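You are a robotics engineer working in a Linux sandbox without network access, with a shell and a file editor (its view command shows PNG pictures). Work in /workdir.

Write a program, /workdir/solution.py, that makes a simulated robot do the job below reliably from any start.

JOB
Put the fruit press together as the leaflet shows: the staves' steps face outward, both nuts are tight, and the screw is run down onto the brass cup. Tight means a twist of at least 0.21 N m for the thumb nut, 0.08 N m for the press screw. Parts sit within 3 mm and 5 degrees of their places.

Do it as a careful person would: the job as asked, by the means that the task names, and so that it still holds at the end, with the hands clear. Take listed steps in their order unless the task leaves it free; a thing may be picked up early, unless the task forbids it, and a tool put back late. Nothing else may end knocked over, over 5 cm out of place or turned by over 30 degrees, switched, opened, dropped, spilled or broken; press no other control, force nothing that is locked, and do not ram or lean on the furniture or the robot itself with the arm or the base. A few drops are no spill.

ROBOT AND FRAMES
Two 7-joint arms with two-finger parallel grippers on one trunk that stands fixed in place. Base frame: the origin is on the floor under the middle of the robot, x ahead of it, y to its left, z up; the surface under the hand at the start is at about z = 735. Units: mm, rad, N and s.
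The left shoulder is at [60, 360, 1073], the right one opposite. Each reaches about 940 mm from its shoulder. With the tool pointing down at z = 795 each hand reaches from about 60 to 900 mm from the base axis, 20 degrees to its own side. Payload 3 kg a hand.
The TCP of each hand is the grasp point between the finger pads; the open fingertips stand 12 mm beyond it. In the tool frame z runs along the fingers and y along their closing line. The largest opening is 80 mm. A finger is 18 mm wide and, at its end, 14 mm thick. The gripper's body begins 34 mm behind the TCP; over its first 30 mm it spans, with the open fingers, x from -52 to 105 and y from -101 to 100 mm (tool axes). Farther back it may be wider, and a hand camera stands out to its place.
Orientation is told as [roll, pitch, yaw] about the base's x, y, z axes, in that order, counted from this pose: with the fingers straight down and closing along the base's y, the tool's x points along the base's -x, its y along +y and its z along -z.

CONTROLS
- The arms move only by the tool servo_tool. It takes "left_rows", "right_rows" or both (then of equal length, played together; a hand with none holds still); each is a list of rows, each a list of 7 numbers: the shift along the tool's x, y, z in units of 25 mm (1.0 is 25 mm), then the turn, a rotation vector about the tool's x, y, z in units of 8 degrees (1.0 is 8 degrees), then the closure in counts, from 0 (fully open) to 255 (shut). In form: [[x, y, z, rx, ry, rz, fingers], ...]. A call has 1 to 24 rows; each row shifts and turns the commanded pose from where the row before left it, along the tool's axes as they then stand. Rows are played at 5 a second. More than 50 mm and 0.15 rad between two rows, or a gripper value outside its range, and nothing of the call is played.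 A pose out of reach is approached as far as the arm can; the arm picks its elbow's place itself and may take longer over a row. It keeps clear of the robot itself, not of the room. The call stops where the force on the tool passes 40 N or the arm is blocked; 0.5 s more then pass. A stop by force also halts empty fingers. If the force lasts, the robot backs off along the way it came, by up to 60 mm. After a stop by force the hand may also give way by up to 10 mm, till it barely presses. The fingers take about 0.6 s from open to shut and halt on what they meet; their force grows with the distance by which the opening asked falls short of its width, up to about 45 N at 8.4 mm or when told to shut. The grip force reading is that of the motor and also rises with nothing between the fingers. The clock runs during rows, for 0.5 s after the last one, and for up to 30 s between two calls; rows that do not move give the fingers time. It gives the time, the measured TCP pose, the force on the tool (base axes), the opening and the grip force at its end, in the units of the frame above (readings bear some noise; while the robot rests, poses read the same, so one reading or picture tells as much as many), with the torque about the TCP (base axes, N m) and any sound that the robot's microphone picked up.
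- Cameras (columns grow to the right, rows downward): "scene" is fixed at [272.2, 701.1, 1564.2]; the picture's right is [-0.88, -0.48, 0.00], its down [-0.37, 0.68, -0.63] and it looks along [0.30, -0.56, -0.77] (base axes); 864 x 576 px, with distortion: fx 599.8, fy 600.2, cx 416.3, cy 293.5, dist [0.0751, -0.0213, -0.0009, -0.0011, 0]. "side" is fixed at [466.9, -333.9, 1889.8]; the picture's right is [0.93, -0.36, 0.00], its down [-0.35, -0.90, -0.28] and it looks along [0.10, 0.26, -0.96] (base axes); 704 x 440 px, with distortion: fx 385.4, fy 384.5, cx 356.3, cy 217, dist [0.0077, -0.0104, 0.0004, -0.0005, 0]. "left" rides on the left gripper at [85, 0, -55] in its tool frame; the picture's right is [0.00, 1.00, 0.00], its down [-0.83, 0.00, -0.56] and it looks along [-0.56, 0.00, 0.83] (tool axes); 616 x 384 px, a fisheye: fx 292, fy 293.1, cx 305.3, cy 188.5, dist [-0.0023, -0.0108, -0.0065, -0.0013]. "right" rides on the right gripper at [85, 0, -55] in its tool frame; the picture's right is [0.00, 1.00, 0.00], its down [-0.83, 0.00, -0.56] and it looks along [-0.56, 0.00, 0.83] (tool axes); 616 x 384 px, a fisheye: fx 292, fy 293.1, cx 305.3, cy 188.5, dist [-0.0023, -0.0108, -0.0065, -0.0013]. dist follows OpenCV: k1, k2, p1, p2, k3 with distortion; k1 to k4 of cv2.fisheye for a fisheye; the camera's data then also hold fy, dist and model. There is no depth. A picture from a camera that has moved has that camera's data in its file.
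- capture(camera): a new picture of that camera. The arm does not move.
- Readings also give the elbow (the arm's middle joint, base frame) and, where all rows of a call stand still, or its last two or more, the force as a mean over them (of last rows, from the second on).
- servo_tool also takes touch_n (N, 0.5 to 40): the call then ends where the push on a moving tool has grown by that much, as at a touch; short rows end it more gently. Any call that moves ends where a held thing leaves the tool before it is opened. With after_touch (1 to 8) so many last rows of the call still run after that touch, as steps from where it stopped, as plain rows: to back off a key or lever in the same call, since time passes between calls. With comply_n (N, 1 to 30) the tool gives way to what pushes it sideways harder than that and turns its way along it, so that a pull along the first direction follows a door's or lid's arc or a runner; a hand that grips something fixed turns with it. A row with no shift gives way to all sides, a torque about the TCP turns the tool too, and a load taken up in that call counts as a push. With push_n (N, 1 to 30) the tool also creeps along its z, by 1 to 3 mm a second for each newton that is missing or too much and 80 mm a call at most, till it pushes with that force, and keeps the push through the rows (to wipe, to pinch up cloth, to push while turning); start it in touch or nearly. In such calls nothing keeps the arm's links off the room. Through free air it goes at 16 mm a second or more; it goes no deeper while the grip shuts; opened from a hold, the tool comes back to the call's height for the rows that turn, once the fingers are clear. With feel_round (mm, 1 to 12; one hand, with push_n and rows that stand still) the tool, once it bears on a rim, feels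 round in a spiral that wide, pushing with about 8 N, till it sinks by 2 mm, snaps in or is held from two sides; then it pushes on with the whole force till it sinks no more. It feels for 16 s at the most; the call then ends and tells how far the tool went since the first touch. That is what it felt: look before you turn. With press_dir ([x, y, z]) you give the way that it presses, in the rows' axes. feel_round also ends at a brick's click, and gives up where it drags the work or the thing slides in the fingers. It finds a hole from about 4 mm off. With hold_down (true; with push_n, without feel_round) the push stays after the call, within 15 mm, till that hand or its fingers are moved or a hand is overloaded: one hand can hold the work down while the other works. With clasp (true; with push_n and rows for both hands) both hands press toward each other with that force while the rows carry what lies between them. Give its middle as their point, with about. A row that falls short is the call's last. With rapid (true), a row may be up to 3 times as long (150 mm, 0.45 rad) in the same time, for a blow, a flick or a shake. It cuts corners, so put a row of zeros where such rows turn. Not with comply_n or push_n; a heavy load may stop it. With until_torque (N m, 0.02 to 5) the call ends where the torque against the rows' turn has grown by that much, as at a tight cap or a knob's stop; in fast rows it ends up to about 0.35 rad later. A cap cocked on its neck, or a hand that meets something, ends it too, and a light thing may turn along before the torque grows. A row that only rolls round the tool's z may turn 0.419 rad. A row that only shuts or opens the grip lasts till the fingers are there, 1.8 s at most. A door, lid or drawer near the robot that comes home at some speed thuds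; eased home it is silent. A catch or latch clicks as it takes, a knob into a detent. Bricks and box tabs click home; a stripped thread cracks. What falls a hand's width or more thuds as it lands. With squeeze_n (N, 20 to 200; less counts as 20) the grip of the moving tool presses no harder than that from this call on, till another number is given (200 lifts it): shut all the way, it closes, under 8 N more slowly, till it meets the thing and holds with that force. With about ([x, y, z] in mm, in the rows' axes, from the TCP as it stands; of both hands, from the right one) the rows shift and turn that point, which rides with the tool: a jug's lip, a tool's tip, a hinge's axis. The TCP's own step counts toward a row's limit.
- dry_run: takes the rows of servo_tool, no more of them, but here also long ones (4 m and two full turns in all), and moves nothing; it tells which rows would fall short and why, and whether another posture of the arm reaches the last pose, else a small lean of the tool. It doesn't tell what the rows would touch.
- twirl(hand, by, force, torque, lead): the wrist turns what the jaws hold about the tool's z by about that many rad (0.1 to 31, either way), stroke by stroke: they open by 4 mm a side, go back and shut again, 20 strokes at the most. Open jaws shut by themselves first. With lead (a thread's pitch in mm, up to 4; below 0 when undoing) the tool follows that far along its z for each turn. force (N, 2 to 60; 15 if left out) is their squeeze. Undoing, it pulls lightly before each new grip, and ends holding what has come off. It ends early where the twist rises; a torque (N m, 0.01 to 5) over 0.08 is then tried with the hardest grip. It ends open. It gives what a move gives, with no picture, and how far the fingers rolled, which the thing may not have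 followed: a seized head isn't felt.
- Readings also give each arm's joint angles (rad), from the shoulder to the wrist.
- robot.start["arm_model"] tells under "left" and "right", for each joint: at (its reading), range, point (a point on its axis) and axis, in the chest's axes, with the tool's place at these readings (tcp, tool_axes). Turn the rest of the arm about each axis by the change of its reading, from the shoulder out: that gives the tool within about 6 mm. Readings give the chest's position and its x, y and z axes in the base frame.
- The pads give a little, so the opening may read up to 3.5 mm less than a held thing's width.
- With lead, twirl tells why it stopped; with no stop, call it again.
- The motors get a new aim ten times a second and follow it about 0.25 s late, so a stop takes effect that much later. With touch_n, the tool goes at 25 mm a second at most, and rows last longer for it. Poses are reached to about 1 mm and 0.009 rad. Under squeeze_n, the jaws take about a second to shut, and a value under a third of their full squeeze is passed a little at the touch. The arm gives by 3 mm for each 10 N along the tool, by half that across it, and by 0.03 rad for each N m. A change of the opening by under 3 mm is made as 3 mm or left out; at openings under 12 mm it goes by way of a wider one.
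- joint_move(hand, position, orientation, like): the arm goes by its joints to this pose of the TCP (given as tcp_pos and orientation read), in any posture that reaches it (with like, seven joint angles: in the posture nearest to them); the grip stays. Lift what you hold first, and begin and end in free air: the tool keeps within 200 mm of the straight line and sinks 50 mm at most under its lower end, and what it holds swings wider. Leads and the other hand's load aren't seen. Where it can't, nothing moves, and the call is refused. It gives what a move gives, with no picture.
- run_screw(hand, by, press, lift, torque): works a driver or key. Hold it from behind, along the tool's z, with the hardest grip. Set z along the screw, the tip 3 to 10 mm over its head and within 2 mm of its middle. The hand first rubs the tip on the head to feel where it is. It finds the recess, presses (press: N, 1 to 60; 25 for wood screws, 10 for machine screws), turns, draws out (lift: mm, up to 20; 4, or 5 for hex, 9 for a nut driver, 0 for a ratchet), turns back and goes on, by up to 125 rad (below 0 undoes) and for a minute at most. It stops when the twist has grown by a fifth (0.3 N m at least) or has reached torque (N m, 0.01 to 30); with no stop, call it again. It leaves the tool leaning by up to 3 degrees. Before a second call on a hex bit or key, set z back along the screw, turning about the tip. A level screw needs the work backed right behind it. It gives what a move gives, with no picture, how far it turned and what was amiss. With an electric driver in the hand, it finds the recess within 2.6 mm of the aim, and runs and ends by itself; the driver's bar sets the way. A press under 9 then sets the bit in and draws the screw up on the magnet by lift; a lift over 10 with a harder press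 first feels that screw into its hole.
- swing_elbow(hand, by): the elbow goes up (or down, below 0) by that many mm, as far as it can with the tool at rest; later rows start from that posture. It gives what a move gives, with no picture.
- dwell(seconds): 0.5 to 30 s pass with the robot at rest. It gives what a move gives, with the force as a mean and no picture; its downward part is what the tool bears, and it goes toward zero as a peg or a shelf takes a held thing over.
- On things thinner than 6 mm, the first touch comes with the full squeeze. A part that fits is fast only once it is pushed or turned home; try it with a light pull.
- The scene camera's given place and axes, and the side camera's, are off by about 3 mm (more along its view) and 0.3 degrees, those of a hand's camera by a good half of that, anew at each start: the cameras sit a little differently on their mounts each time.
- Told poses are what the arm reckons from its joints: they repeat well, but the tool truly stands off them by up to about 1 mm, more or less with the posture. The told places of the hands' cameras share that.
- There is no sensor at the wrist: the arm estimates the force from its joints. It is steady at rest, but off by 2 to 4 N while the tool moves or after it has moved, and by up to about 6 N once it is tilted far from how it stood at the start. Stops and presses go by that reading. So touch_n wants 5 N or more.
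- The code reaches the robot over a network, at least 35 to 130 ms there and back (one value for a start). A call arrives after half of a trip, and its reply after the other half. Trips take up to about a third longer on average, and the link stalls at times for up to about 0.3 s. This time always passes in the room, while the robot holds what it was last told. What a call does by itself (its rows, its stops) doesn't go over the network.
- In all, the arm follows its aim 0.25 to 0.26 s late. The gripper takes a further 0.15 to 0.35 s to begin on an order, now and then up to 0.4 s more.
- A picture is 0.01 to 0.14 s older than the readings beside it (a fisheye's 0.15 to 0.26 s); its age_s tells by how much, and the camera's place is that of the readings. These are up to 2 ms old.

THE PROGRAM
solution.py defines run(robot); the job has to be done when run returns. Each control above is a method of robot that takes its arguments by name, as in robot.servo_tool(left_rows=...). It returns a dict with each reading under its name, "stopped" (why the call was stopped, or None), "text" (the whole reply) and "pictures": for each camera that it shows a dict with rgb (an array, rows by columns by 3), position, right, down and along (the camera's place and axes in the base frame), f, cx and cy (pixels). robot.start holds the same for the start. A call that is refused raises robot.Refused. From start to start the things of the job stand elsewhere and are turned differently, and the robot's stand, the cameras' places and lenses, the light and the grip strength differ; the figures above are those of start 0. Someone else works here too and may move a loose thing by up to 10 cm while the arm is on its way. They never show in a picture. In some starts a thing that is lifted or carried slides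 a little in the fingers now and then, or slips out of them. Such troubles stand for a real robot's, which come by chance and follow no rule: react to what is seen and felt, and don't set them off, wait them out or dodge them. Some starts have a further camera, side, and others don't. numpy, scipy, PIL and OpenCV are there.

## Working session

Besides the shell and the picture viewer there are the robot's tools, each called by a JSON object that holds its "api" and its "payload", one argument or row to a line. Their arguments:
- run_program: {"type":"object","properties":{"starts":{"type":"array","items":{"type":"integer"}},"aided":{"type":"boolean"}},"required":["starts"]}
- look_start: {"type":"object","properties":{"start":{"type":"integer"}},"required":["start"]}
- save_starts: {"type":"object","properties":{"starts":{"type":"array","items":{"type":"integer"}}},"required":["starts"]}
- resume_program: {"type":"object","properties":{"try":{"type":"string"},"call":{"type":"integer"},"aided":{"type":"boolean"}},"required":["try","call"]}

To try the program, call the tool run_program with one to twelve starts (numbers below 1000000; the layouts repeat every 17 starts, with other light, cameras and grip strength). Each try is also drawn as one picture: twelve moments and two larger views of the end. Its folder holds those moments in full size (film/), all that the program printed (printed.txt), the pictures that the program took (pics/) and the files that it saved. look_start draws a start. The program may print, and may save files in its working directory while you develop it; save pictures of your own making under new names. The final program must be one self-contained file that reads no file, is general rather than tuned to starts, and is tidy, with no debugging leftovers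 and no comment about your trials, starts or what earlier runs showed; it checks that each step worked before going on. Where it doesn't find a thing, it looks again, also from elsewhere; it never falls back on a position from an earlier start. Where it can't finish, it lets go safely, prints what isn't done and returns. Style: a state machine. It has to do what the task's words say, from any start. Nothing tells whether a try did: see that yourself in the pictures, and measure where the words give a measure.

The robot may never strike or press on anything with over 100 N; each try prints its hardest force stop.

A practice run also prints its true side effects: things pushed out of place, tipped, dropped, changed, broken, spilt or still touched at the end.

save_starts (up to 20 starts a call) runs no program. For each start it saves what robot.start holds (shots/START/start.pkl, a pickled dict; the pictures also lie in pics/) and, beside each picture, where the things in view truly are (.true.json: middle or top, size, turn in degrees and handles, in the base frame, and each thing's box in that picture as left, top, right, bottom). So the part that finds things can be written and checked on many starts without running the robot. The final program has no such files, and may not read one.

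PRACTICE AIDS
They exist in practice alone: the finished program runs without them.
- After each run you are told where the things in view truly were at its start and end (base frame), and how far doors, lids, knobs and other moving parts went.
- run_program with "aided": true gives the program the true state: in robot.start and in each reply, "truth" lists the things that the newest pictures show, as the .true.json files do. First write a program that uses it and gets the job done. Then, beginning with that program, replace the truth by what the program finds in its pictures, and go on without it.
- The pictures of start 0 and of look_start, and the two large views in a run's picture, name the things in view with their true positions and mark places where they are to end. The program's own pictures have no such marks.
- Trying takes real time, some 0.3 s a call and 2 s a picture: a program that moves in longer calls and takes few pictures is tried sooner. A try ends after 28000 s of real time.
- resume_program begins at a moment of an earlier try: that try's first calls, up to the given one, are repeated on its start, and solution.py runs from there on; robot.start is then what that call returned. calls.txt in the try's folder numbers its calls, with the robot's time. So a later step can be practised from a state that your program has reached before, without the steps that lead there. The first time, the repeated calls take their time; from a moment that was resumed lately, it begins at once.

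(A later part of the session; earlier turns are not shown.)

```bash
cd /workdir; mkdir -p dev out; cat > dev/list.py <<'E'
import json,glob,pickle
for s in range(17):
    st=pickle.load(open(f'shots/{s}/start.pkl','rb'))
    T={}
    for f in glob.glob(f'shots/{s}/pics/*.true.json'):
        for t in json.load(open(f))['things']:
            T[(t['name'],tuple(t['centre']))]=t
    print('start',s,list(st['pictures']),st['left_tcp_pos'],st['right_tcp_pos'],st['left_orientation'],st['chest position'], st['pictures']['scene']['position'])
    for k,t in sorted(T.items()):
        print('   ',t['name'],t['centre'],t['size'],t['yaw'],t['tilt'],t['foot_top_z'], {a:b for a,b in t.items() if a not in('name','centre','size','yaw','tilt','foot_top_z','box')})
E
python3 dev/list.py
```

```text
start 0 ['scene', 'right', 'left', 'side'] [513.9, 171.0, 1110.8] [459.7, -289.9, 1080.0] [0.0, 0.0, 0.002] [-0.0, 0.0, 1073.0] [ 272.2  701.1 1564.2]
    narrow hoop [853.0, 285.0, 743.0] [159.0, 126.0, 16.0] 122.0 0 [735.0, 751.0] {}
    press base [581.0, -112.0, 837.0] [235.0, 256.0, 205.0] 177.0 0 [735.0, 940.0] {}
    press beam [754.0, -402.0, 748.0] [228.0, 30.0, 26.0] -72.0 0 [735.0, 761.0] {}
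    pressing plate [505.0, -325.0, 771.0] [93.0, 93.0, 72.0] -95.0 0 [735.0, 807.0] {}
    stave [485.0, 78.0, 793.0] [26.0, 14.0, 100.0] -93.0 0 [743.0, 843.0] {}
    stave [487.0, 129.0, 793.0] [26.0, 14.0, 100.0] -93.0 0 [743.0, 843.0] {}
    stave [527.0, 76.0, 793.0] [26.0, 14.0, 100.0] -93.0 0 [743.0, 843.0] {}
    stave [529.0, 127.0, 793.0] [26.0, 14.0, 100.0] -93.0 0 [743.0, 843.0] {}
    stave [568.0, 74.0, 793.0] [26.0, 14.0, 100.0] -93.0 0 [743.0, 843.0] {}
    stave [571.0, 125.0, 793.0] [26.0, 14.0, 100.0] -93.0 0 [743.0, 843.0] {}
    stave [610.0, 72.0, 793.0] [26.0, 14.0, 100.0] -93.0 0 [743.0, 843.0] {}
    stave [613.0, 123.0, 793.0] [26.0, 14.0, 100.0] -93.0 0 [743.0, 843.0] {}
    stave [652.0, 69.0, 793.0] [26.0, 14.0, 100.0] -93.0 0 [743.0, 843.0] {}
    stave [655.0, 121.0, 793.0] [26.0, 14.0, 100.0] -93.0 0 [743.0, 843.0] {}
    thrust cup [610.0, -289.0, 743.0] [37.0, 37.0, 17.0] -116.0 0 [735.0, 752.0] {}
    wide hoop [578.0, 395.0, 743.0] [171.0, 138.0, 16.0] 106.0 0 [735.0, 751.0] {}
start 1 ['scene', 'right', 'left', 'side'] [648.3, 236.9, 1094.7] [530.0, -288.1, 1105.1] [0.0, 0.0, 0.0] [0.0, 0.2, 1073.0] [1675.7    2.  1797.9]
    narrow hoop [719.0, 208.0, 743.0] [159.0, 126.0, 16.0] 122.0 0 [735.0, 751.0] {}
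    press base [623.0, -189.0, 837.0] [235.0, 256.0, 205.0] -91.0 0 [735.0, 940.0] {}
    press beam [892.0, -485.0, 748.0] [228.0, 30.0, 26.0] -16.0 0 [735.0, 761.0] {}
    pressing plate [668.0, -406.0, 771.0] [93.0, 93.0, 72.0] -153.0 0 [735.0, 807.0] {}
    stave [506.0, -21.0, 793.0] [26.0, 14.0, 100.0] -90.0 0 [743.0, 843.0] {}
    stave [506.0, 31.0, 793.0] [26.0, 14.0, 100.0] -90.0 0 [743.0, 843.0] {}
    stave [548.0, -21.0, 793.0] [26.0, 14.0, 100.0] -90.0 0 [743.0, 843.0] {}
    stave [548.0, 31.0, 793.0] [26.0, 14.0, 100.0] -90.0 0 [743.0, 843.0] {}
    stave [590.0, -21.0, 793.0] [26.0, 14.0, 100.0] -90.0 0 [743.0, 843.0] {}
    stave [590.0, 31.0, 793.0] [26.0, 14.0, 100.0] -90.0 0 [743.0, 843.0] {}
    stave [632.0, -21.0, 793.0] [26.0, 14.0, 100.0] -90.0 0 [743.0, 843.0] {}
    stave [632.0, 31.0, 793.0] [26.0, 14.0, 100.0] -90.0 0 [743.0, 843.0] {}
    stave [674.0, -21.0, 793.0] [26.0, 14.0, 100.0] -90.0 0 [743.0, 843.0] {}
    stave [674.0, 31.0, 793.0] [26.0, 14.0, 100.0] -90.0 0 [743.0, 843.0] {}
    thrust cup [442.0, -542.0, 743.0] [37.0, 37.0, 17.0] 97.0 0 [735.0, 752.0] {}
    wide hoop [495.0, 165.0, 743.0] [171.0, 138.0, 16.0] -50.0 0 [735.0, 751.0] {}
start 2 ['scene', 'right', 'left', 'side'] [472.4, 206.7, 1115.8] [554.7, -266.7, 1053.2] [0.0, 0.0, 0.002] [-0.1, -0.2, 1073.0] [ 152.7 -807.9 1429.9]
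    narrow hoop [807.0, 207.0, 743.0] [159.0, 126.0, 16.0] -64.0 0 [735.0, 751.0] {}
    press base [664.0, -75.0, 837.0] [235.0, 256.0, 205.0] -10.0 0 [735.0, 940.0] {}
    press beam [698.0, -426.0, 748.0] [228.0, 30.0, 26.0] -80.0 0 [735.0, 761.0] {}
    pressing plate [462.0, -317.0, 771.0] [93.0, 93.0, 72.0] -85.0 0 [735.0, 807.0] {}
    stave [502.0, 175.0, 793.0] [26.0, 14.0, 100.0] -89.0 0 [743.0, 843.0] {}
    stave [503.0, 123.0, 793.0] [26.0, 14.0, 100.0] -89.0 0 [743.0, 843.0] {}
    stave [544.0, 176.0, 793.0] [26.0, 14.0, 100.0] -89.0 0 [743.0, 843.0] {}
    stave [545.0, 124.0, 793.0] [26.0, 14.0, 100.0] -89.0 0 [743.0, 843.0] {}
    stave [586.0, 176.0, 793.0] [26.0, 14.0, 100.0] -89.0 0 [743.0, 843.0] {}
    stave [587.0, 124.0, 793.0] [26.0, 14.0, 100.0] -89.0 0 [743.0, 843.0] {}
    stave [628.0, 177.0, 793.0] [26.0, 14.0, 100.0] -89.0 0 [743.0, 843.0] {}
    stave [629.0, 125.0, 793.0] [26.0, 14.0, 100.0] -89.0 0 [743.0, 843.0] {}
    stave [670.0, 178.0, 793.0] [26.0, 14.0, 100.0] -89.0 0 [743.0, 843.0] {}
    stave [671.0, 126.0, 793.0] [26.0, 14.0, 100.0] -89.0 0 [743.0, 843.0] {}
    thrust cup [465.0, -179.0, 743.0] [37.0, 37.0, 17.0] 159.0 0 [735.0, 752.0] {}
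    wide hoop [525.0, 331.0, 743.0] [171.0, 138.0, 16.0] -39.0 0 [735.0, 751.0] {}
start 3 ['scene', 'right', 'left', 'side'] [564.9, 310.4, 1033.3] [528.9, -117.5, 1069.2] [0.0, 0.0, 0.0] [0.0, -0.1, 1072.9] [1151.7 -346.9 1715.5]
    narrow hoop [783.0, 433.0, 743.0] [159.0, 126.0, 16.0] -59.0 0 [735.0, 751.0] {}
    press base [717.0, -7.0, 837.0] [235.0, 256.0, 205.0] -91.0 0 [735.0, 940.0] {}
    press beam [681.0, -388.0, 748.0] [228.0, 30.0, 26.0] -65.0 0 [735.0, 761.0] {}
    pressing plate [508.0, -96.0, 771.0] [93.0, 93.0, 72.0] 28.0 0 [735.0, 807.0] {}
    stave [546.0, 198.0, 793.0] [26.0, 14.0, 100.0] -92.0 0 [743.0, 843.0] {}
    stave [547.0, 250.0, 793.0] [26.0, 14.0, 100.0] -92.0 0 [743.0, 843.0] {}
    stave [588.0, 196.0, 793.0] [26.0, 14.0, 100.0] -92.0 0 [743.0, 843.0] {}
    stave [589.0, 248.0, 793.0] [26.0, 14.0, 100.0] -92.0 0 [743.0, 843.0] {}
    stave [630.0, 195.0, 793.0] [26.0, 14.0, 100.0] -92.0 0 [743.0, 843.0] {}
    stave [631.0, 247.0, 793.0] [26.0, 14.0, 100.0] -92.0 0 [743.0, 843.0] {}
    stave [672.0, 194.0, 793.0] [26.0, 14.0, 100.0] -92.0 0 [743.0, 843.0] {}
    stave [673.0, 246.0, 793.0] [26.0, 14.0, 100.0] -92.0 0 [743.0, 843.0] {}
    stave [714.0, 193.0, 793.0] [26.0, 14.0, 100.0] -92.0 0 [743.0, 843.0] {}
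    stave [715.0, 245.0, 793.0] [26.0, 14.0, 100.0] -92.0 0 [743.0, 843.0] {}
    thrust cup [541.0, -228.0, 743.0] [37.0, 37.0, 17.0] 119.0 0 [735.0, 752.0] {}
    wide hoop [545.0, 419.0, 743.0] [171.0, 138.0, 16.0] 89.0 0 [735.0, 751.0] {}
start 4 ['scene', 'right', 'left', 'side'] [504.3, 328.0, 1110.8] [614.2, -163.1, 1106.0] [0.0, 0.0, 0.0] [0.1, 0.0, 1073.0] [ 319.7 -758.4 1473.8]
    narrow hoop [840.0, 366.0, 743.0] [159.0, 126.0, 16.0] -2.0 0 [735.0, 751.0] {}
    press base [622.0, 3.0, 837.0] [235.0, 256.0, 205.0] -85.0 0 [735.0, 940.0] {}
    press beam [780.0, -256.0, 748.0] [228.0, 30.0, 26.0] -91.0 0 [735.0, 761.0] {}
    pressing plate [485.0, -214.0, 771.0] [93.0, 93.0, 72.0] -146.0 0 [735.0, 807.0] {}
    stave [556.0, 179.0, 793.0] [26.0, 14.0, 100.0] -90.0 0 [743.0, 843.0] {}
    stave [556.0, 231.0, 793.0] [26.0, 14.0, 100.0] -90.0 0 [743.0, 843.0] {}
    stave [598.0, 179.0, 793.0] [26.0, 14.0, 100.0] -90.0 0 [743.0, 843.0] {}
    stave [598.0, 231.0, 793.0] [26.0, 14.0, 100.0] -90.0 0 [743.0, 843.0] {}
    stave [640.0, 179.0, 793.0] [26.0, 14.0, 100.0] -90.0 0 [743.0, 843.0] {}
    stave [640.0, 231.0, 793.0] [26.0, 14.0, 100.0] -90.0 0 [743.0, 843.0] {}
    stave [682.0, 179.0, 793.0] [26.0, 14.0, 100.0] -90.0 0 [743.0, 843.0] {}
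    stave [682.0, 231.0, 793.0] [26.0, 14.0, 100.0] -90.0 0 [743.0, 843.0] {}
    stave [724.0, 179.0, 793.0] [26.0, 14.0, 100.0] -90.0 0 [743.0, 843.0] {}
    stave [724.0, 231.0, 793.0] [26.0, 14.0, 100.0] -90.0 0 [743.0, 843.0] {}
    thrust cup [818.0, -89.0, 743.0] [37.0, 37.0, 17.0] -96.0 0 [735.0, 752.0] {}
    wide hoop [591.0, 378.0, 743.0] [171.0, 138.0, 16.0] -24.0 0 [735.0, 751.0] {}
start 5 ['scene', 'right', 'left', 'side'] [677.6, 158.5, 1085.8] [472.6, -218.1, 1035.6] [-0.002, 0.0, 0.005] [0.2, 0.2, 1072.9] [ 643.4 -815.4 1648.8]
    narrow hoop [622.0, 246.0, 743.0] [159.0, 126.0, 16.0] -77.0 0 [735.0, 751.0] {}
    press base [590.0, -163.0, 837.0] [235.0, 256.0, 205.0] -83.0 0 [735.0, 940.0] {}
    press beam [711.0, -484.0, 748.0] [228.0, 30.0, 26.0] 87.0 0 [735.0, 761.0] {}
    pressing plate [367.0, -371.0, 771.0] [93.0, 93.0, 72.0] 178.0 0 [735.0, 807.0] {}
    stave [483.0, 21.0, 793.0] [26.0, 14.0, 100.0] -92.0 0 [743.0, 843.0] {}
    stave [485.0, 73.0, 793.0] [26.0, 14.0, 100.0] -92.0 0 [743.0, 843.0] {}
    stave [525.0, 19.0, 793.0] [26.0, 14.0, 100.0] -92.0 0 [743.0, 843.0] {}
    stave [527.0, 71.0, 793.0] [26.0, 14.0, 100.0] -92.0 0 [743.0, 843.0] {}
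    stave [567.0, 17.0, 793.0] [26.0, 14.0, 100.0] -92.0 0 [743.0, 843.0] {}
    stave [569.0, 69.0, 793.0] [26.0, 14.0, 100.0] -92.0 0 [743.0, 843.0] {}
    stave [609.0, 15.0, 793.0] [26.0, 14.0, 100.0] -92.0 0 [743.0, 843.0] {}
    stave [611.0, 67.0, 793.0] [26.0, 14.0, 100.0] -92.0 0 [743.0, 843.0] {}
    stave [651.0, 14.0, 793.0] [26.0, 14.0, 100.0] -92.0 0 [743.0, 843.0] {}
    stave [653.0, 66.0, 793.0] [26.0, 14.0, 100.0] -92.0 0 [743.0, 843.0] {}
    thrust cup [494.0, -506.0, 743.0] [37.0, 37.0, 17.0] 21.0 0 [735.0, 752.0] {}
    wide hoop [436.0, 257.0, 743.0] [171.0, 138.0, 16.0] -98.0 0 [735.0, 751.0] {}
start 6 ['scene', 'right', 'left', 'side'] [558.1, 271.7, 1076.0] [585.4, -260.7, 1113.2] [0.0, 0.0, 0.0] [-0.1, -0.1, 1073.0] [ -191.9 -1231.9  1948.3]
    narrow hoop [714.0, 334.0, 743.0] [159.0, 126.0, 16.0] 114.0 0 [735.0, 751.0] {}
    press base [630.0, -98.0, 837.0] [235.0, 256.0, 205.0] -92.0 0 [735.0, 940.0] {}
    press beam [833.0, -444.0, 748.0] [228.0, 30.0, 26.0] 89.0 0 [735.0, 761.0] {}
    pressing plate [487.0, -341.0, 771.0] [93.0, 93.0, 72.0] 180.0 0 [735.0, 807.0] {}
    stave [584.0, 123.0, 793.0] [26.0, 14.0, 100.0] -97.0 0 [743.0, 843.0] {}
    stave [590.0, 175.0, 793.0] [26.0, 14.0, 100.0] -97.0 0 [743.0, 843.0] {}
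    stave [626.0, 118.0, 793.0] [26.0, 14.0, 100.0] -97.0 0 [743.0, 843.0] {}
    stave [631.0, 170.0, 793.0] [26.0, 14.0, 100.0] -97.0 0 [743.0, 843.0] {}
    stave [667.0, 114.0, 793.0] [26.0, 14.0, 100.0] -97.0 0 [743.0, 843.0] {}
    stave [673.0, 165.0, 793.0] [26.0, 14.0, 100.0] -97.0 0 [743.0, 843.0] {}
    stave [709.0, 109.0, 793.0] [26.0, 14.0, 100.0] -97.0 0 [743.0, 843.0] {}
    stave [715.0, 160.0, 793.0] [26.0, 14.0, 100.0] -97.0 0 [743.0, 843.0] {}
    stave [751.0, 104.0, 793.0] [26.0, 14.0, 100.0] -97.0 0 [743.0, 843.0] {}
    stave [757.0, 156.0, 793.0] [26.0, 14.0, 100.0] -97.0 0 [743.0, 843.0] {}
    thrust cup [853.0, -143.0, 743.0] [37.0, 37.0, 17.0] -162.0 0 [735.0, 752.0] {}
    wide hoop [495.0, 312.0, 743.0] [171.0, 138.0, 16.0] 86.0 0 [735.0, 751.0] {}
start 7 ['scene', 'right', 'left', 'side'] [501.2, 436.5, 1113.5] [638.6, -117.2, 1101.4] [0.0, 0.0, 0.0] [0.2, 0.0, 1073.0] [1183.9  193.8 1654.9]
    narrow hoop [719.0, 452.0, 743.0] [159.0, 126.0, 16.0] -1.0 0 [735.0, 751.0] {}
    press base [569.0, 60.0, 837.0] [235.0, 256.0, 205.0] -88.0 0 [735.0, 940.0] {}
    press beam [676.0, -212.0, 748.0] [228.0, 30.0, 26.0] 81.0 0 [735.0, 761.0] {}
    pressing plate [434.0, -147.0, 771.0] [93.0, 93.0, 72.0] 159.0 0 [735.0, 807.0] {}
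    stave [367.0, 270.0, 793.0] [26.0, 14.0, 100.0] -105.0 0 [743.0, 843.0] {}
    stave [380.0, 321.0, 793.0] [26.0, 14.0, 100.0] -105.0 0 [743.0, 843.0] {}
    stave [407.0, 260.0, 793.0] [26.0, 14.0, 100.0] -105.0 0 [743.0, 843.0] {}
    stave [421.0, 310.0, 793.0] [26.0, 14.0, 100.0] -105.0 0 [743.0, 843.0] {}
    stave [448.0, 249.0, 793.0] [26.0, 14.0, 100.0] -105.0 0 [743.0, 843.0] {}
    stave [461.0, 299.0, 793.0] [26.0, 14.0, 100.0] -105.0 0 [743.0, 843.0] {}
    stave [488.0, 238.0, 793.0] [26.0, 14.0, 100.0] -105.0 0 [743.0, 843.0] {}
    stave [502.0, 288.0, 793.0] [26.0, 14.0, 100.0] -105.0 0 [743.0, 843.0] {}
    stave [529.0, 227.0, 793.0] [26.0, 14.0, 100.0] -105.0 0 [743.0, 843.0] {}
    stave [542.0, 277.0, 793.0] [26.0, 14.0, 100.0] -105.0 0 [743.0, 843.0] {}
    thrust cup [581.0, -123.0, 743.0] [37.0, 37.0, 17.0] -115.0 0 [735.0, 752.0] {}
    wide hoop [430.0, 527.0, 743.0] [171.0, 138.0, 16.0] -101.0 0 [735.0, 751.0] {}
start 8 ['scene', 'right', 'left', 'side'] [649.4, 190.8, 1116.8] [562.6, -399.7, 1116.6] [0.0, 0.0, 0.0] [-0.1, 0.2, 1073.2] [   94.1 -1343.6  2064.4]
    narrow hoop [715.0, 225.0, 743.0] [159.0, 126.0, 16.0] -33.0 0 [735.0, 751.0] {}
    press base [619.0, -151.0, 837.0] [235.0, 256.0, 205.0] -91.0 0 [735.0, 940.0] {}
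    press beam [724.0, -439.0, 748.0] [228.0, 30.0, 26.0] -94.0 0 [735.0, 761.0] {}
    pressing plate [541.0, -355.0, 771.0] [93.0, 93.0, 72.0] 96.0 0 [735.0, 807.0] {}
    stave [503.0, 25.0, 793.0] [26.0, 14.0, 100.0] -92.0 0 [743.0, 843.0] {}
    stave [505.0, 77.0, 793.0] [26.0, 14.0, 100.0] -92.0 0 [743.0, 843.0] {}
    stave [545.0, 23.0, 793.0] [26.0, 14.0, 100.0] -92.0 0 [743.0, 843.0] {}
    stave [547.0, 75.0, 793.0] [26.0, 14.0, 100.0] -92.0 0 [743.0, 843.0] {}
    stave [587.0, 22.0, 793.0] [26.0, 14.0, 100.0] -92.0 0 [743.0, 843.0] {}
    stave [589.0, 74.0, 793.0] [26.0, 14.0, 100.0] -92.0 0 [743.0, 843.0] {}
    stave [629.0, 20.0, 793.0] [26.0, 14.0, 100.0] -92.0 0 [743.0, 843.0] {}
    stave [631.0, 72.0, 793.0] [26.0, 14.0, 100.0] -92.0 0 [743.0, 843.0] {}
    stave [671.0, 19.0, 793.0] [26.0, 14.0, 100.0] -92.0 0 [743.0, 843.0] {}
    stave [673.0, 71.0, 793.0] [26.0, 14.0, 100.0] -92.0 0 [743.0, 843.0] {}
    thrust cup [500.0, -499.0, 743.0] [37.0, 37.0, 17.0] 60.0 0 [735.0, 752.0] {}
    wide hoop [530.0, 236.0, 743.0] [171.0, 138.0, 16.0] -49.0 0 [735.0, 751.0] {}
start 9 ['scene', 'right', 'left', 'side'] [537.6, 313.9, 1121.9] [557.2, -183.3, 1049.6] [0.0, 0.0, 0.0] [0.1, -0.2, 1073.0] [ 166.1 -710.9 1440.8]
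    narrow hoop [846.0, 382.0, 743.0] [159.0, 126.0, 16.0] -4.0 0 [735.0, 751.0] {}
    press base [604.0, -22.0, 837.0] [235.0, 256.0, 205.0] -91.0 0 [735.0, 940.0] {}
    press beam [783.0, -113.0, 748.0] [228.0, 30.0, 26.0] 98.0 0 [735.0, 761.0] {}
    pressing plate [460.0, -234.0, 771.0] [93.0, 93.0, 72.0] 40.0 0 [735.0, 807.0] {}
    stave [466.0, 223.0, 793.0] [26.0, 14.0, 100.0] -102.0 0 [743.0, 843.0] {}
    stave [477.0, 274.0, 793.0] [26.0, 14.0, 100.0] -102.0 0 [743.0, 843.0] {}
    stave [508.0, 214.0, 793.0] [26.0, 14.0, 100.0] -102.0 0 [743.0, 843.0] {}
    stave [519.0, 265.0, 793.0] [26.0, 14.0, 100.0] -102.0 0 [743.0, 843.0] {}
    stave [549.0, 205.0, 793.0] [26.0, 14.0, 100.0] -102.0 0 [743.0, 843.0] {}
    stave [560.0, 256.0, 793.0] [26.0, 14.0, 100.0] -102.0 0 [743.0, 843.0] {}
    stave [590.0, 196.0, 793.0] [26.0, 14.0, 100.0] -102.0 0 [743.0, 843.0] {}
    stave [601.0, 247.0, 793.0] [26.0, 14.0, 100.0] -102.0 0 [743.0, 843.0] {}
    stave [631.0, 188.0, 793.0] [26.0, 14.0, 100.0] -102.0 0 [743.0, 843.0] {}
    stave [642.0, 238.0, 793.0] [26.0, 14.0, 100.0] -102.0 0 [743.0, 843.0] {}
    thrust cup [447.0, -347.0, 743.0] [37.0, 37.0, 17.0] -93.0 0 [735.0, 752.0] {}
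    wide hoop [570.0, 476.0, 743.0] [171.0, 138.0, 16.0] -96.0 0 [735.0, 751.0] {}
start 10 ['scene', 'right', 'left', 'side'] [458.9, 404.1, 1070.3] [554.6, -104.4, 1077.0] [0.0, 0.0, 0.002] [0.1, -0.0, 1073.1] [1362.5  101.  1613.6]
    narrow hoop [783.0, 443.0, 743.0] [159.0, 126.0, 16.0] -76.0 0 [735.0, 751.0] {}
    press base [638.0, 69.0, 837.0] [235.0, 256.0, 205.0] -89.0 0 [735.0, 940.0] {}
    press beam [841.0, -220.0, 748.0] [228.0, 30.0, 26.0] -4.0 0 [735.0, 761.0] {}
    pressing plate [605.0, -150.0, 771.0] [93.0, 93.0, 72.0] 146.0 0 [735.0, 807.0] {}
    stave [567.0, 292.0, 793.0] [26.0, 14.0, 100.0] -89.0 0 [743.0, 843.0] {}
    stave [568.0, 240.0, 793.0] [26.0, 14.0, 100.0] -89.0 0 [743.0, 843.0] {}
    stave [609.0, 293.0, 793.0] [26.0, 14.0, 100.0] -89.0 0 [743.0, 843.0] {}
    stave [610.0, 241.0, 793.0] [26.0, 14.0, 100.0] -89.0 0 [743.0, 843.0] {}
    stave [651.0, 294.0, 793.0] [26.0, 14.0, 100.0] -89.0 0 [743.0, 843.0] {}
    stave [652.0, 242.0, 793.0] [26.0, 14.0, 100.0] -89.0 0 [743.0, 843.0] {}
    stave [693.0, 295.0, 793.0] [26.0, 14.0, 100.0] -89.0 0 [743.0, 843.0] {}
    stave [694.0, 243.0, 793.0] [26.0, 14.0, 100.0] -89.0 0 [743.0, 843.0] {}
    stave [735.0, 296.0, 793.0] [26.0, 14.0, 100.0] -89.0 0 [743.0, 843.0] {}
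    stave [736.0, 244.0, 793.0] [26.0, 14.0, 100.0] -89.0 0 [743.0, 843.0] {}
    thrust cup [821.0, 20.0, 743.0] [37.0, 37.0, 17.0] -36.0 0 [735.0, 752.0] {}
    wide hoop [537.0, 463.0, 743.0] [171.0, 138.0, 16.0] 1.0 0 [735.0, 751.0] {}
start 11 ['scene', 'right', 'left', 'side'] [606.7, 322.5, 1098.8] [534.6, -128.1, 1021.5] [0.0, 0.0, 0.0] [-0.2, -0.1, 1073.2] [ 356.2 -779.4 1530.3]
    narrow hoop [753.0, 315.0, 743.0] [159.0, 126.0, 16.0] -120.0 0 [735.0, 751.0] {}
    press base [516.0, 9.0, 837.0] [235.0, 256.0, 205.0] -90.0 0 [735.0, 940.0] {}
    press beam [684.0, -289.0, 748.0] [228.0, 30.0, 26.0] 93.0 0 [735.0, 761.0] {}
    pressing plate [378.0, -210.0, 771.0] [93.0, 93.0, 72.0] 169.0 0 [735.0, 807.0] {}
    stave [406.0, 179.0, 793.0] [26.0, 14.0, 100.0] -90.0 0 [743.0, 843.0] {}
    stave [406.0, 231.0, 793.0] [26.0, 14.0, 100.0] -90.0 0 [743.0, 843.0] {}
    stave [448.0, 179.0, 793.0] [26.0, 14.0, 100.0] -90.0 0 [743.0, 843.0] {}
    stave [448.0, 231.0, 793.0] [26.0, 14.0, 100.0] -90.0 0 [743.0, 843.0] {}
    stave [490.0, 179.0, 793.0] [26.0, 14.0, 100.0] -90.0 0 [743.0, 843.0] {}
    stave [490.0, 231.0, 793.0] [26.0, 14.0, 100.0] -90.0 0 [743.0, 843.0] {}
    stave [532.0, 179.0, 793.0] [26.0, 14.0, 100.0] -90.0 0 [743.0, 843.0] {}
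    stave [532.0, 231.0, 793.0] [26.0, 14.0, 100.0] -90.0 0 [743.0, 843.0] {}
    stave [574.0, 179.0, 793.0] [26.0, 14.0, 100.0] -90.0 0 [743.0, 843.0] {}
    stave [574.0, 231.0, 793.0] [26.0, 14.0, 100.0] -90.0 0 [743.0, 843.0] {}
    thrust cup [551.0, -192.0, 743.0] [37.0, 37.0, 17.0] 103.0 0 [735.0, 752.0] {}
    wide hoop [438.0, 417.0, 743.0] [171.0, 138.0, 16.0] -28.0 0 [735.0, 751.0] {}
start 12 ['scene', 'right', 'left', 'side'] [642.4, 276.8, 1085.7] [581.3, -292.8, 1047.6] [0.0, 0.0, 0.0] [-0.1, 0.1, 1073.2] [1698.5  -32.8 1838.4]
    narrow hoop [889.0, 227.0, 743.0] [159.0, 126.0, 16.0] 125.0 0 [735.0, 751.0] {}
    press base [654.0, -160.0, 837.0] [235.0, 256.0, 205.0] 169.0 0 [735.0, 940.0] {}
    press beam [838.0, -214.0, 748.0] [228.0, 30.0, 26.0] -84.0 0 [735.0, 761.0] {}
    pressing plate [552.0, -494.0, 771.0] [93.0, 93.0, 72.0] 74.0 0 [735.0, 807.0] {}
    stave [570.0, 76.0, 793.0] [26.0, 14.0, 100.0] -93.0 0 [743.0, 843.0] {}
    stave [572.0, 128.0, 793.0] [26.0, 14.0, 100.0] -93.0 0 [743.0, 843.0] {}
    stave [612.0, 74.0, 793.0] [26.0, 14.0, 100.0] -93.0 0 [743.0, 843.0] {}
    stave [614.0, 126.0, 793.0] [26.0, 14.0, 100.0] -93.0 0 [743.0, 843.0] {}
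    stave [654.0, 72.0, 793.0] [26.0, 14.0, 100.0] -93.0 0 [743.0, 843.0] {}
    stave [656.0, 124.0, 793.0] [26.0, 14.0, 100.0] -93.0 0 [743.0, 843.0] {}
    stave [696.0, 71.0, 793.0] [26.0, 14.0, 100.0] -93.0 0 [743.0, 843.0] {}
    stave [698.0, 122.0, 793.0] [26.0, 14.0, 100.0] -93.0 0 [743.0, 843.0] {}
    stave [738.0, 69.0, 793.0] [26.0, 14.0, 100.0] -93.0 0 [743.0, 843.0] {}
    stave [740.0, 121.0, 793.0] [26.0, 14.0, 100.0] -93.0 0 [743.0, 843.0] {}
    thrust cup [470.0, -130.0, 743.0] [37.0, 37.0, 17.0] -108.0 0 [735.0, 752.0] {}
    wide hoop [555.0, 310.0, 743.0] [171.0, 138.0, 16.0] 65.0 0 [735.0, 751.0] {}
start 13 ['scene', 'right', 'left', 'side'] [634.9, 267.9, 1058.4] [646.5, -232.2, 1057.5] [0.0, 0.0, 0.0] [-0.1, -0.1, 1072.9] [1252.9  316.7 1564.6]
    narrow hoop [791.0, 335.0, 743.0] [159.0, 126.0, 16.0] -44.0 0 [735.0, 751.0] {}
    press base [494.0, -49.0, 837.0] [235.0, 256.0, 205.0] -85.0 0 [735.0, 940.0] {}
    press beam [710.0, -413.0, 748.0] [228.0, 30.0, 26.0] -112.0 0 [735.0, 761.0] {}
    pressing plate [422.0, -270.0, 771.0] [93.0, 93.0, 72.0] 177.0 0 [735.0, 807.0] {}
    stave [425.0, 183.0, 793.0] [26.0, 14.0, 100.0] -89.0 0 [743.0, 843.0] {}
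    stave [427.0, 131.0, 793.0] [26.0, 14.0, 100.0] -89.0 0 [743.0, 843.0] {}
    stave [467.0, 184.0, 793.0] [26.0, 14.0, 100.0] -89.0 0 [743.0, 843.0] {}
    stave [469.0, 132.0, 793.0] [26.0, 14.0, 100.0] -89.0 0 [743.0, 843.0] {}
    stave [509.0, 185.0, 793.0] [26.0, 14.0, 100.0] -89.0 0 [743.0, 843.0] {}
    stave [511.0, 133.0, 793.0] [26.0, 14.0, 100.0] -89.0 0 [743.0, 843.0] {}
    stave [551.0, 186.0, 793.0] [26.0, 14.0, 100.0] -89.0 0 [743.0, 843.0] {}
    stave [553.0, 134.0, 793.0] [26.0, 14.0, 100.0] -89.0 0 [743.0, 843.0] {}
    stave [593.0, 187.0, 793.0] [26.0, 14.0, 100.0] -89.0 0 [743.0, 843.0] {}
    stave [595.0, 135.0, 793.0] [26.0, 14.0, 100.0] -89.0 0 [743.0, 843.0] {}
    thrust cup [692.0, -238.0, 743.0] [37.0, 37.0, 17.0] -116.0 0 [735.0, 752.0] {}
    wide hoop [459.0, 311.0, 743.0] [171.0, 138.0, 16.0] 171.0 0 [735.0, 751.0] {}
start 14 ['scene', 'right', 'left', 'side'] [471.2, 210.6, 1088.7] [503.9, -190.8, 1075.9] [0.0, 0.0, 0.002] [0.0, 0.2, 1072.9] [ 904.5  644.8 1598.9]
    narrow hoop [770.0, 262.0, 743.0] [159.0, 126.0, 16.0] -5.0 0 [735.0, 751.0] {}
    press base [649.0, -94.0, 837.0] [235.0, 256.0, 205.0] -87.0 0 [735.0, 940.0] {}
    press beam [794.0, -369.0, 748.0] [228.0, 30.0, 26.0] -105.0 0 [735.0, 761.0] {}
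    pressing plate [516.0, -301.0, 771.0] [93.0, 93.0, 72.0] -2.0 0 [735.0, 807.0] {}
    stave [581.0, 124.0, 793.0] [26.0, 14.0, 100.0] -89.0 0 [743.0, 843.0] {}
    stave [582.0, 72.0, 793.0] [26.0, 14.0, 100.0] -89.0 0 [743.0, 843.0] {}
    stave [623.0, 125.0, 793.0] [26.0, 14.0, 100.0] -89.0 0 [743.0, 843.0] {}
    stave [624.0, 73.0, 793.0] [26.0, 14.0, 100.0] -89.0 0 [743.0, 843.0] {}
    stave [665.0, 126.0, 793.0] [26.0, 14.0, 100.0] -89.0 0 [743.0, 843.0] {}
    stave [666.0, 74.0, 793.0] [26.0, 14.0, 100.0] -89.0 0 [743.0, 843.0] {}
    stave [707.0, 126.0, 793.0] [26.0, 14.0, 100.0] -89.0 0 [743.0, 843.0] {}
    stave [708.0, 74.0, 793.0] [26.0, 14.0, 100.0] -89.0 0 [743.0, 843.0] {}
    stave [749.0, 127.0, 793.0] [26.0, 14.0, 100.0] -89.0 0 [743.0, 843.0] {}
    stave [750.0, 75.0, 793.0] [26.0, 14.0, 100.0] -89.0 0 [743.0, 843.0] {}
    thrust cup [471.0, -86.0, 743.0] [37.0, 37.0, 17.0] -43.0 0 [735.0, 752.0] {}
    wide hoop [531.0, 318.0, 743.0] [171.0, 138.0, 16.0] 72.0 0 [735.0, 751.0] {}
start 15 ['scene', 'right', 'left', 'side'] [606.2, 243.1, 1081.6] [563.3, -240.8, 1087.5] [0.0, -0.002, 0.002] [-0.1, 0.0, 1072.9] [ -62.8 -753.8 1453. ]
    narrow hoop [627.0, 328.0, 743.0] [159.0, 126.0, 16.0] -167.0 0 [735.0, 751.0] {}
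    press base [438.0, -50.0, 837.0] [235.0, 256.0, 205.0] -90.0 0 [735.0, 940.0] {}
    press beam [578.0, -339.0, 748.0] [228.0, 30.0, 26.0] -77.0 0 [735.0, 761.0] {}
    pressing plate [342.0, -258.0, 771.0] [93.0, 93.0, 72.0] -94.0 0 [735.0, 807.0] {}
    stave [382.0, 172.0, 793.0] [26.0, 14.0, 100.0] -86.0 0 [743.0, 843.0] {}
    stave [385.0, 120.0, 793.0] [26.0, 14.0, 100.0] -86.0 0 [743.0, 843.0] {}
    stave [424.0, 174.0, 793.0] [26.0, 14.0, 100.0] -86.0 0 [743.0, 843.0] {}
    stave [427.0, 122.0, 793.0] [26.0, 14.0, 100.0] -86.0 0 [743.0, 843.0] {}
    stave [466.0, 177.0, 793.0] [26.0, 14.0, 100.0] -86.0 0 [743.0, 843.0] {}
    stave [469.0, 125.0, 793.0] [26.0, 14.0, 100.0] -86.0 0 [743.0, 843.0] {}
    stave [508.0, 180.0, 793.0] [26.0, 14.0, 100.0] -86.0 0 [743.0, 843.0] {}
    stave [511.0, 128.0, 793.0] [26.0, 14.0, 100.0] -86.0 0 [743.0, 843.0] {}
    stave [549.0, 182.0, 793.0] [26.0, 14.0, 100.0] -86.0 0 [743.0, 843.0] {}
    stave [553.0, 130.0, 793.0] [26.0, 14.0, 100.0] -86.0 0 [743.0, 843.0] {}
    thrust cup [475.0, -512.0, 743.0] [37.0, 37.0, 17.0] -126.0 0 [735.0, 752.0] {}
    wide hoop [355.0, 368.0, 743.0] [171.0, 138.0, 16.0] 160.0 0 [735.0, 751.0] {}
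start 16 ['scene', 'right', 'left', 'side'] [548.1, 148.7, 1051.1] [474.9, -203.5, 1075.2] [0.0, 0.0, 0.002] [0.0, 0.1, 1072.9] [1016.2 -657.9 1651.5]
    narrow hoop [757.0, 260.0, 743.0] [159.0, 126.0, 16.0] 39.0 0 [735.0, 751.0] {}
    press base [583.0, -85.0, 837.0] [235.0, 256.0, 205.0] -88.0 0 [735.0, 940.0] {}
    press beam [757.0, -449.0, 748.0] [228.0, 30.0, 26.0] 51.0 0 [735.0, 761.0] {}
    pressing plate [506.0, -310.0, 771.0] [93.0, 93.0, 72.0] 51.0 0 [735.0, 807.0] {}
    stave [440.0, 151.0, 793.0] [26.0, 14.0, 100.0] -89.0 0 [743.0, 843.0] {}
    stave [441.0, 99.0, 793.0] [26.0, 14.0, 100.0] -89.0 0 [743.0, 843.0] {}
    stave [482.0, 152.0, 793.0] [26.0, 14.0, 100.0] -89.0 0 [743.0, 843.0] {}
    stave [483.0, 100.0, 793.0] [26.0, 14.0, 100.0] -89.0 0 [743.0, 843.0] {}
    stave [524.0, 153.0, 793.0] [26.0, 14.0, 100.0] -89.0 0 [743.0, 843.0] {}
    stave [525.0, 101.0, 793.0] [26.0, 14.0, 100.0] -89.0 0 [743.0, 843.0] {}
    stave [566.0, 153.0, 793.0] [26.0, 14.0, 100.0] -89.0 0 [743.0, 843.0] {}
    stave [567.0, 101.0, 793.0] [26.0, 14.0, 100.0] -89.0 0 [743.0, 843.0] {}
    stave [608.0, 154.0, 793.0] [26.0, 14.0, 100.0] -89.0 0 [743.0, 843.0] {}
    stave [609.0, 102.0, 793.0] [26.0, 14.0, 100.0] -89.0 0 [743.0, 843.0] {}
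    thrust cup [365.0, -198.0, 743.0] [37.0, 37.0, 17.0] 160.0 0 [735.0, 752.0] {}
    wide hoop [409.0, 309.0, 743.0] [171.0, 138.0, 16.0] 14.0 0 [735.0, 751.0] {}
```

```bash
cd /workdir; cat > dev/mont.py <<'E'
import cv2,numpy as np,sys
def mont(files,out,cols=3,w=616):
    ims=[]
    for f in files:
        im=cv2.imread(f); im=cv2.resize(im,(w,int(im.shape[0]*w/im.shape[1])),interpolation=cv2.INTER_AREA if w<im.shape[1] else cv2.INTER_CUBIC)
        cv2.putText(im,'/'.join(f.split('/')[-3:]).replace('pics/',''),(4,14),0,0.45,(0,255,255),1); ims.append(im)
    h=max(i.shape[0] for i in ims)
    ims=[np.pad(i,((0,h-i.shape[0]),(0,0),(0,0))) for i in ims]
    while len(ims)%cols: ims.append(np.zeros_like(ims[0]))
    cv2.imwrite(out,np.vstack([np.hstack(ims[i:i+cols]) for i in range(0,len(ims),cols)]))
if __name__=='__main__':
    mont(sys.argv[4:],sys.argv[1],int(sys.argv[2]),int(sys.argv[3]))
E
python3 dev/mont.py out/a.png 3 640 $(for i in 1 2 3 4 5 6 7 8 9; do echo shots/$i/pics/000_scene.png; done)
python3 dev/mont.py out/b.png 3 616 $(for i in 1 2 3 4 5 6 7 8 9; do echo shots/$i/pics/000_right.png; done)
```

```text
(no output)
```

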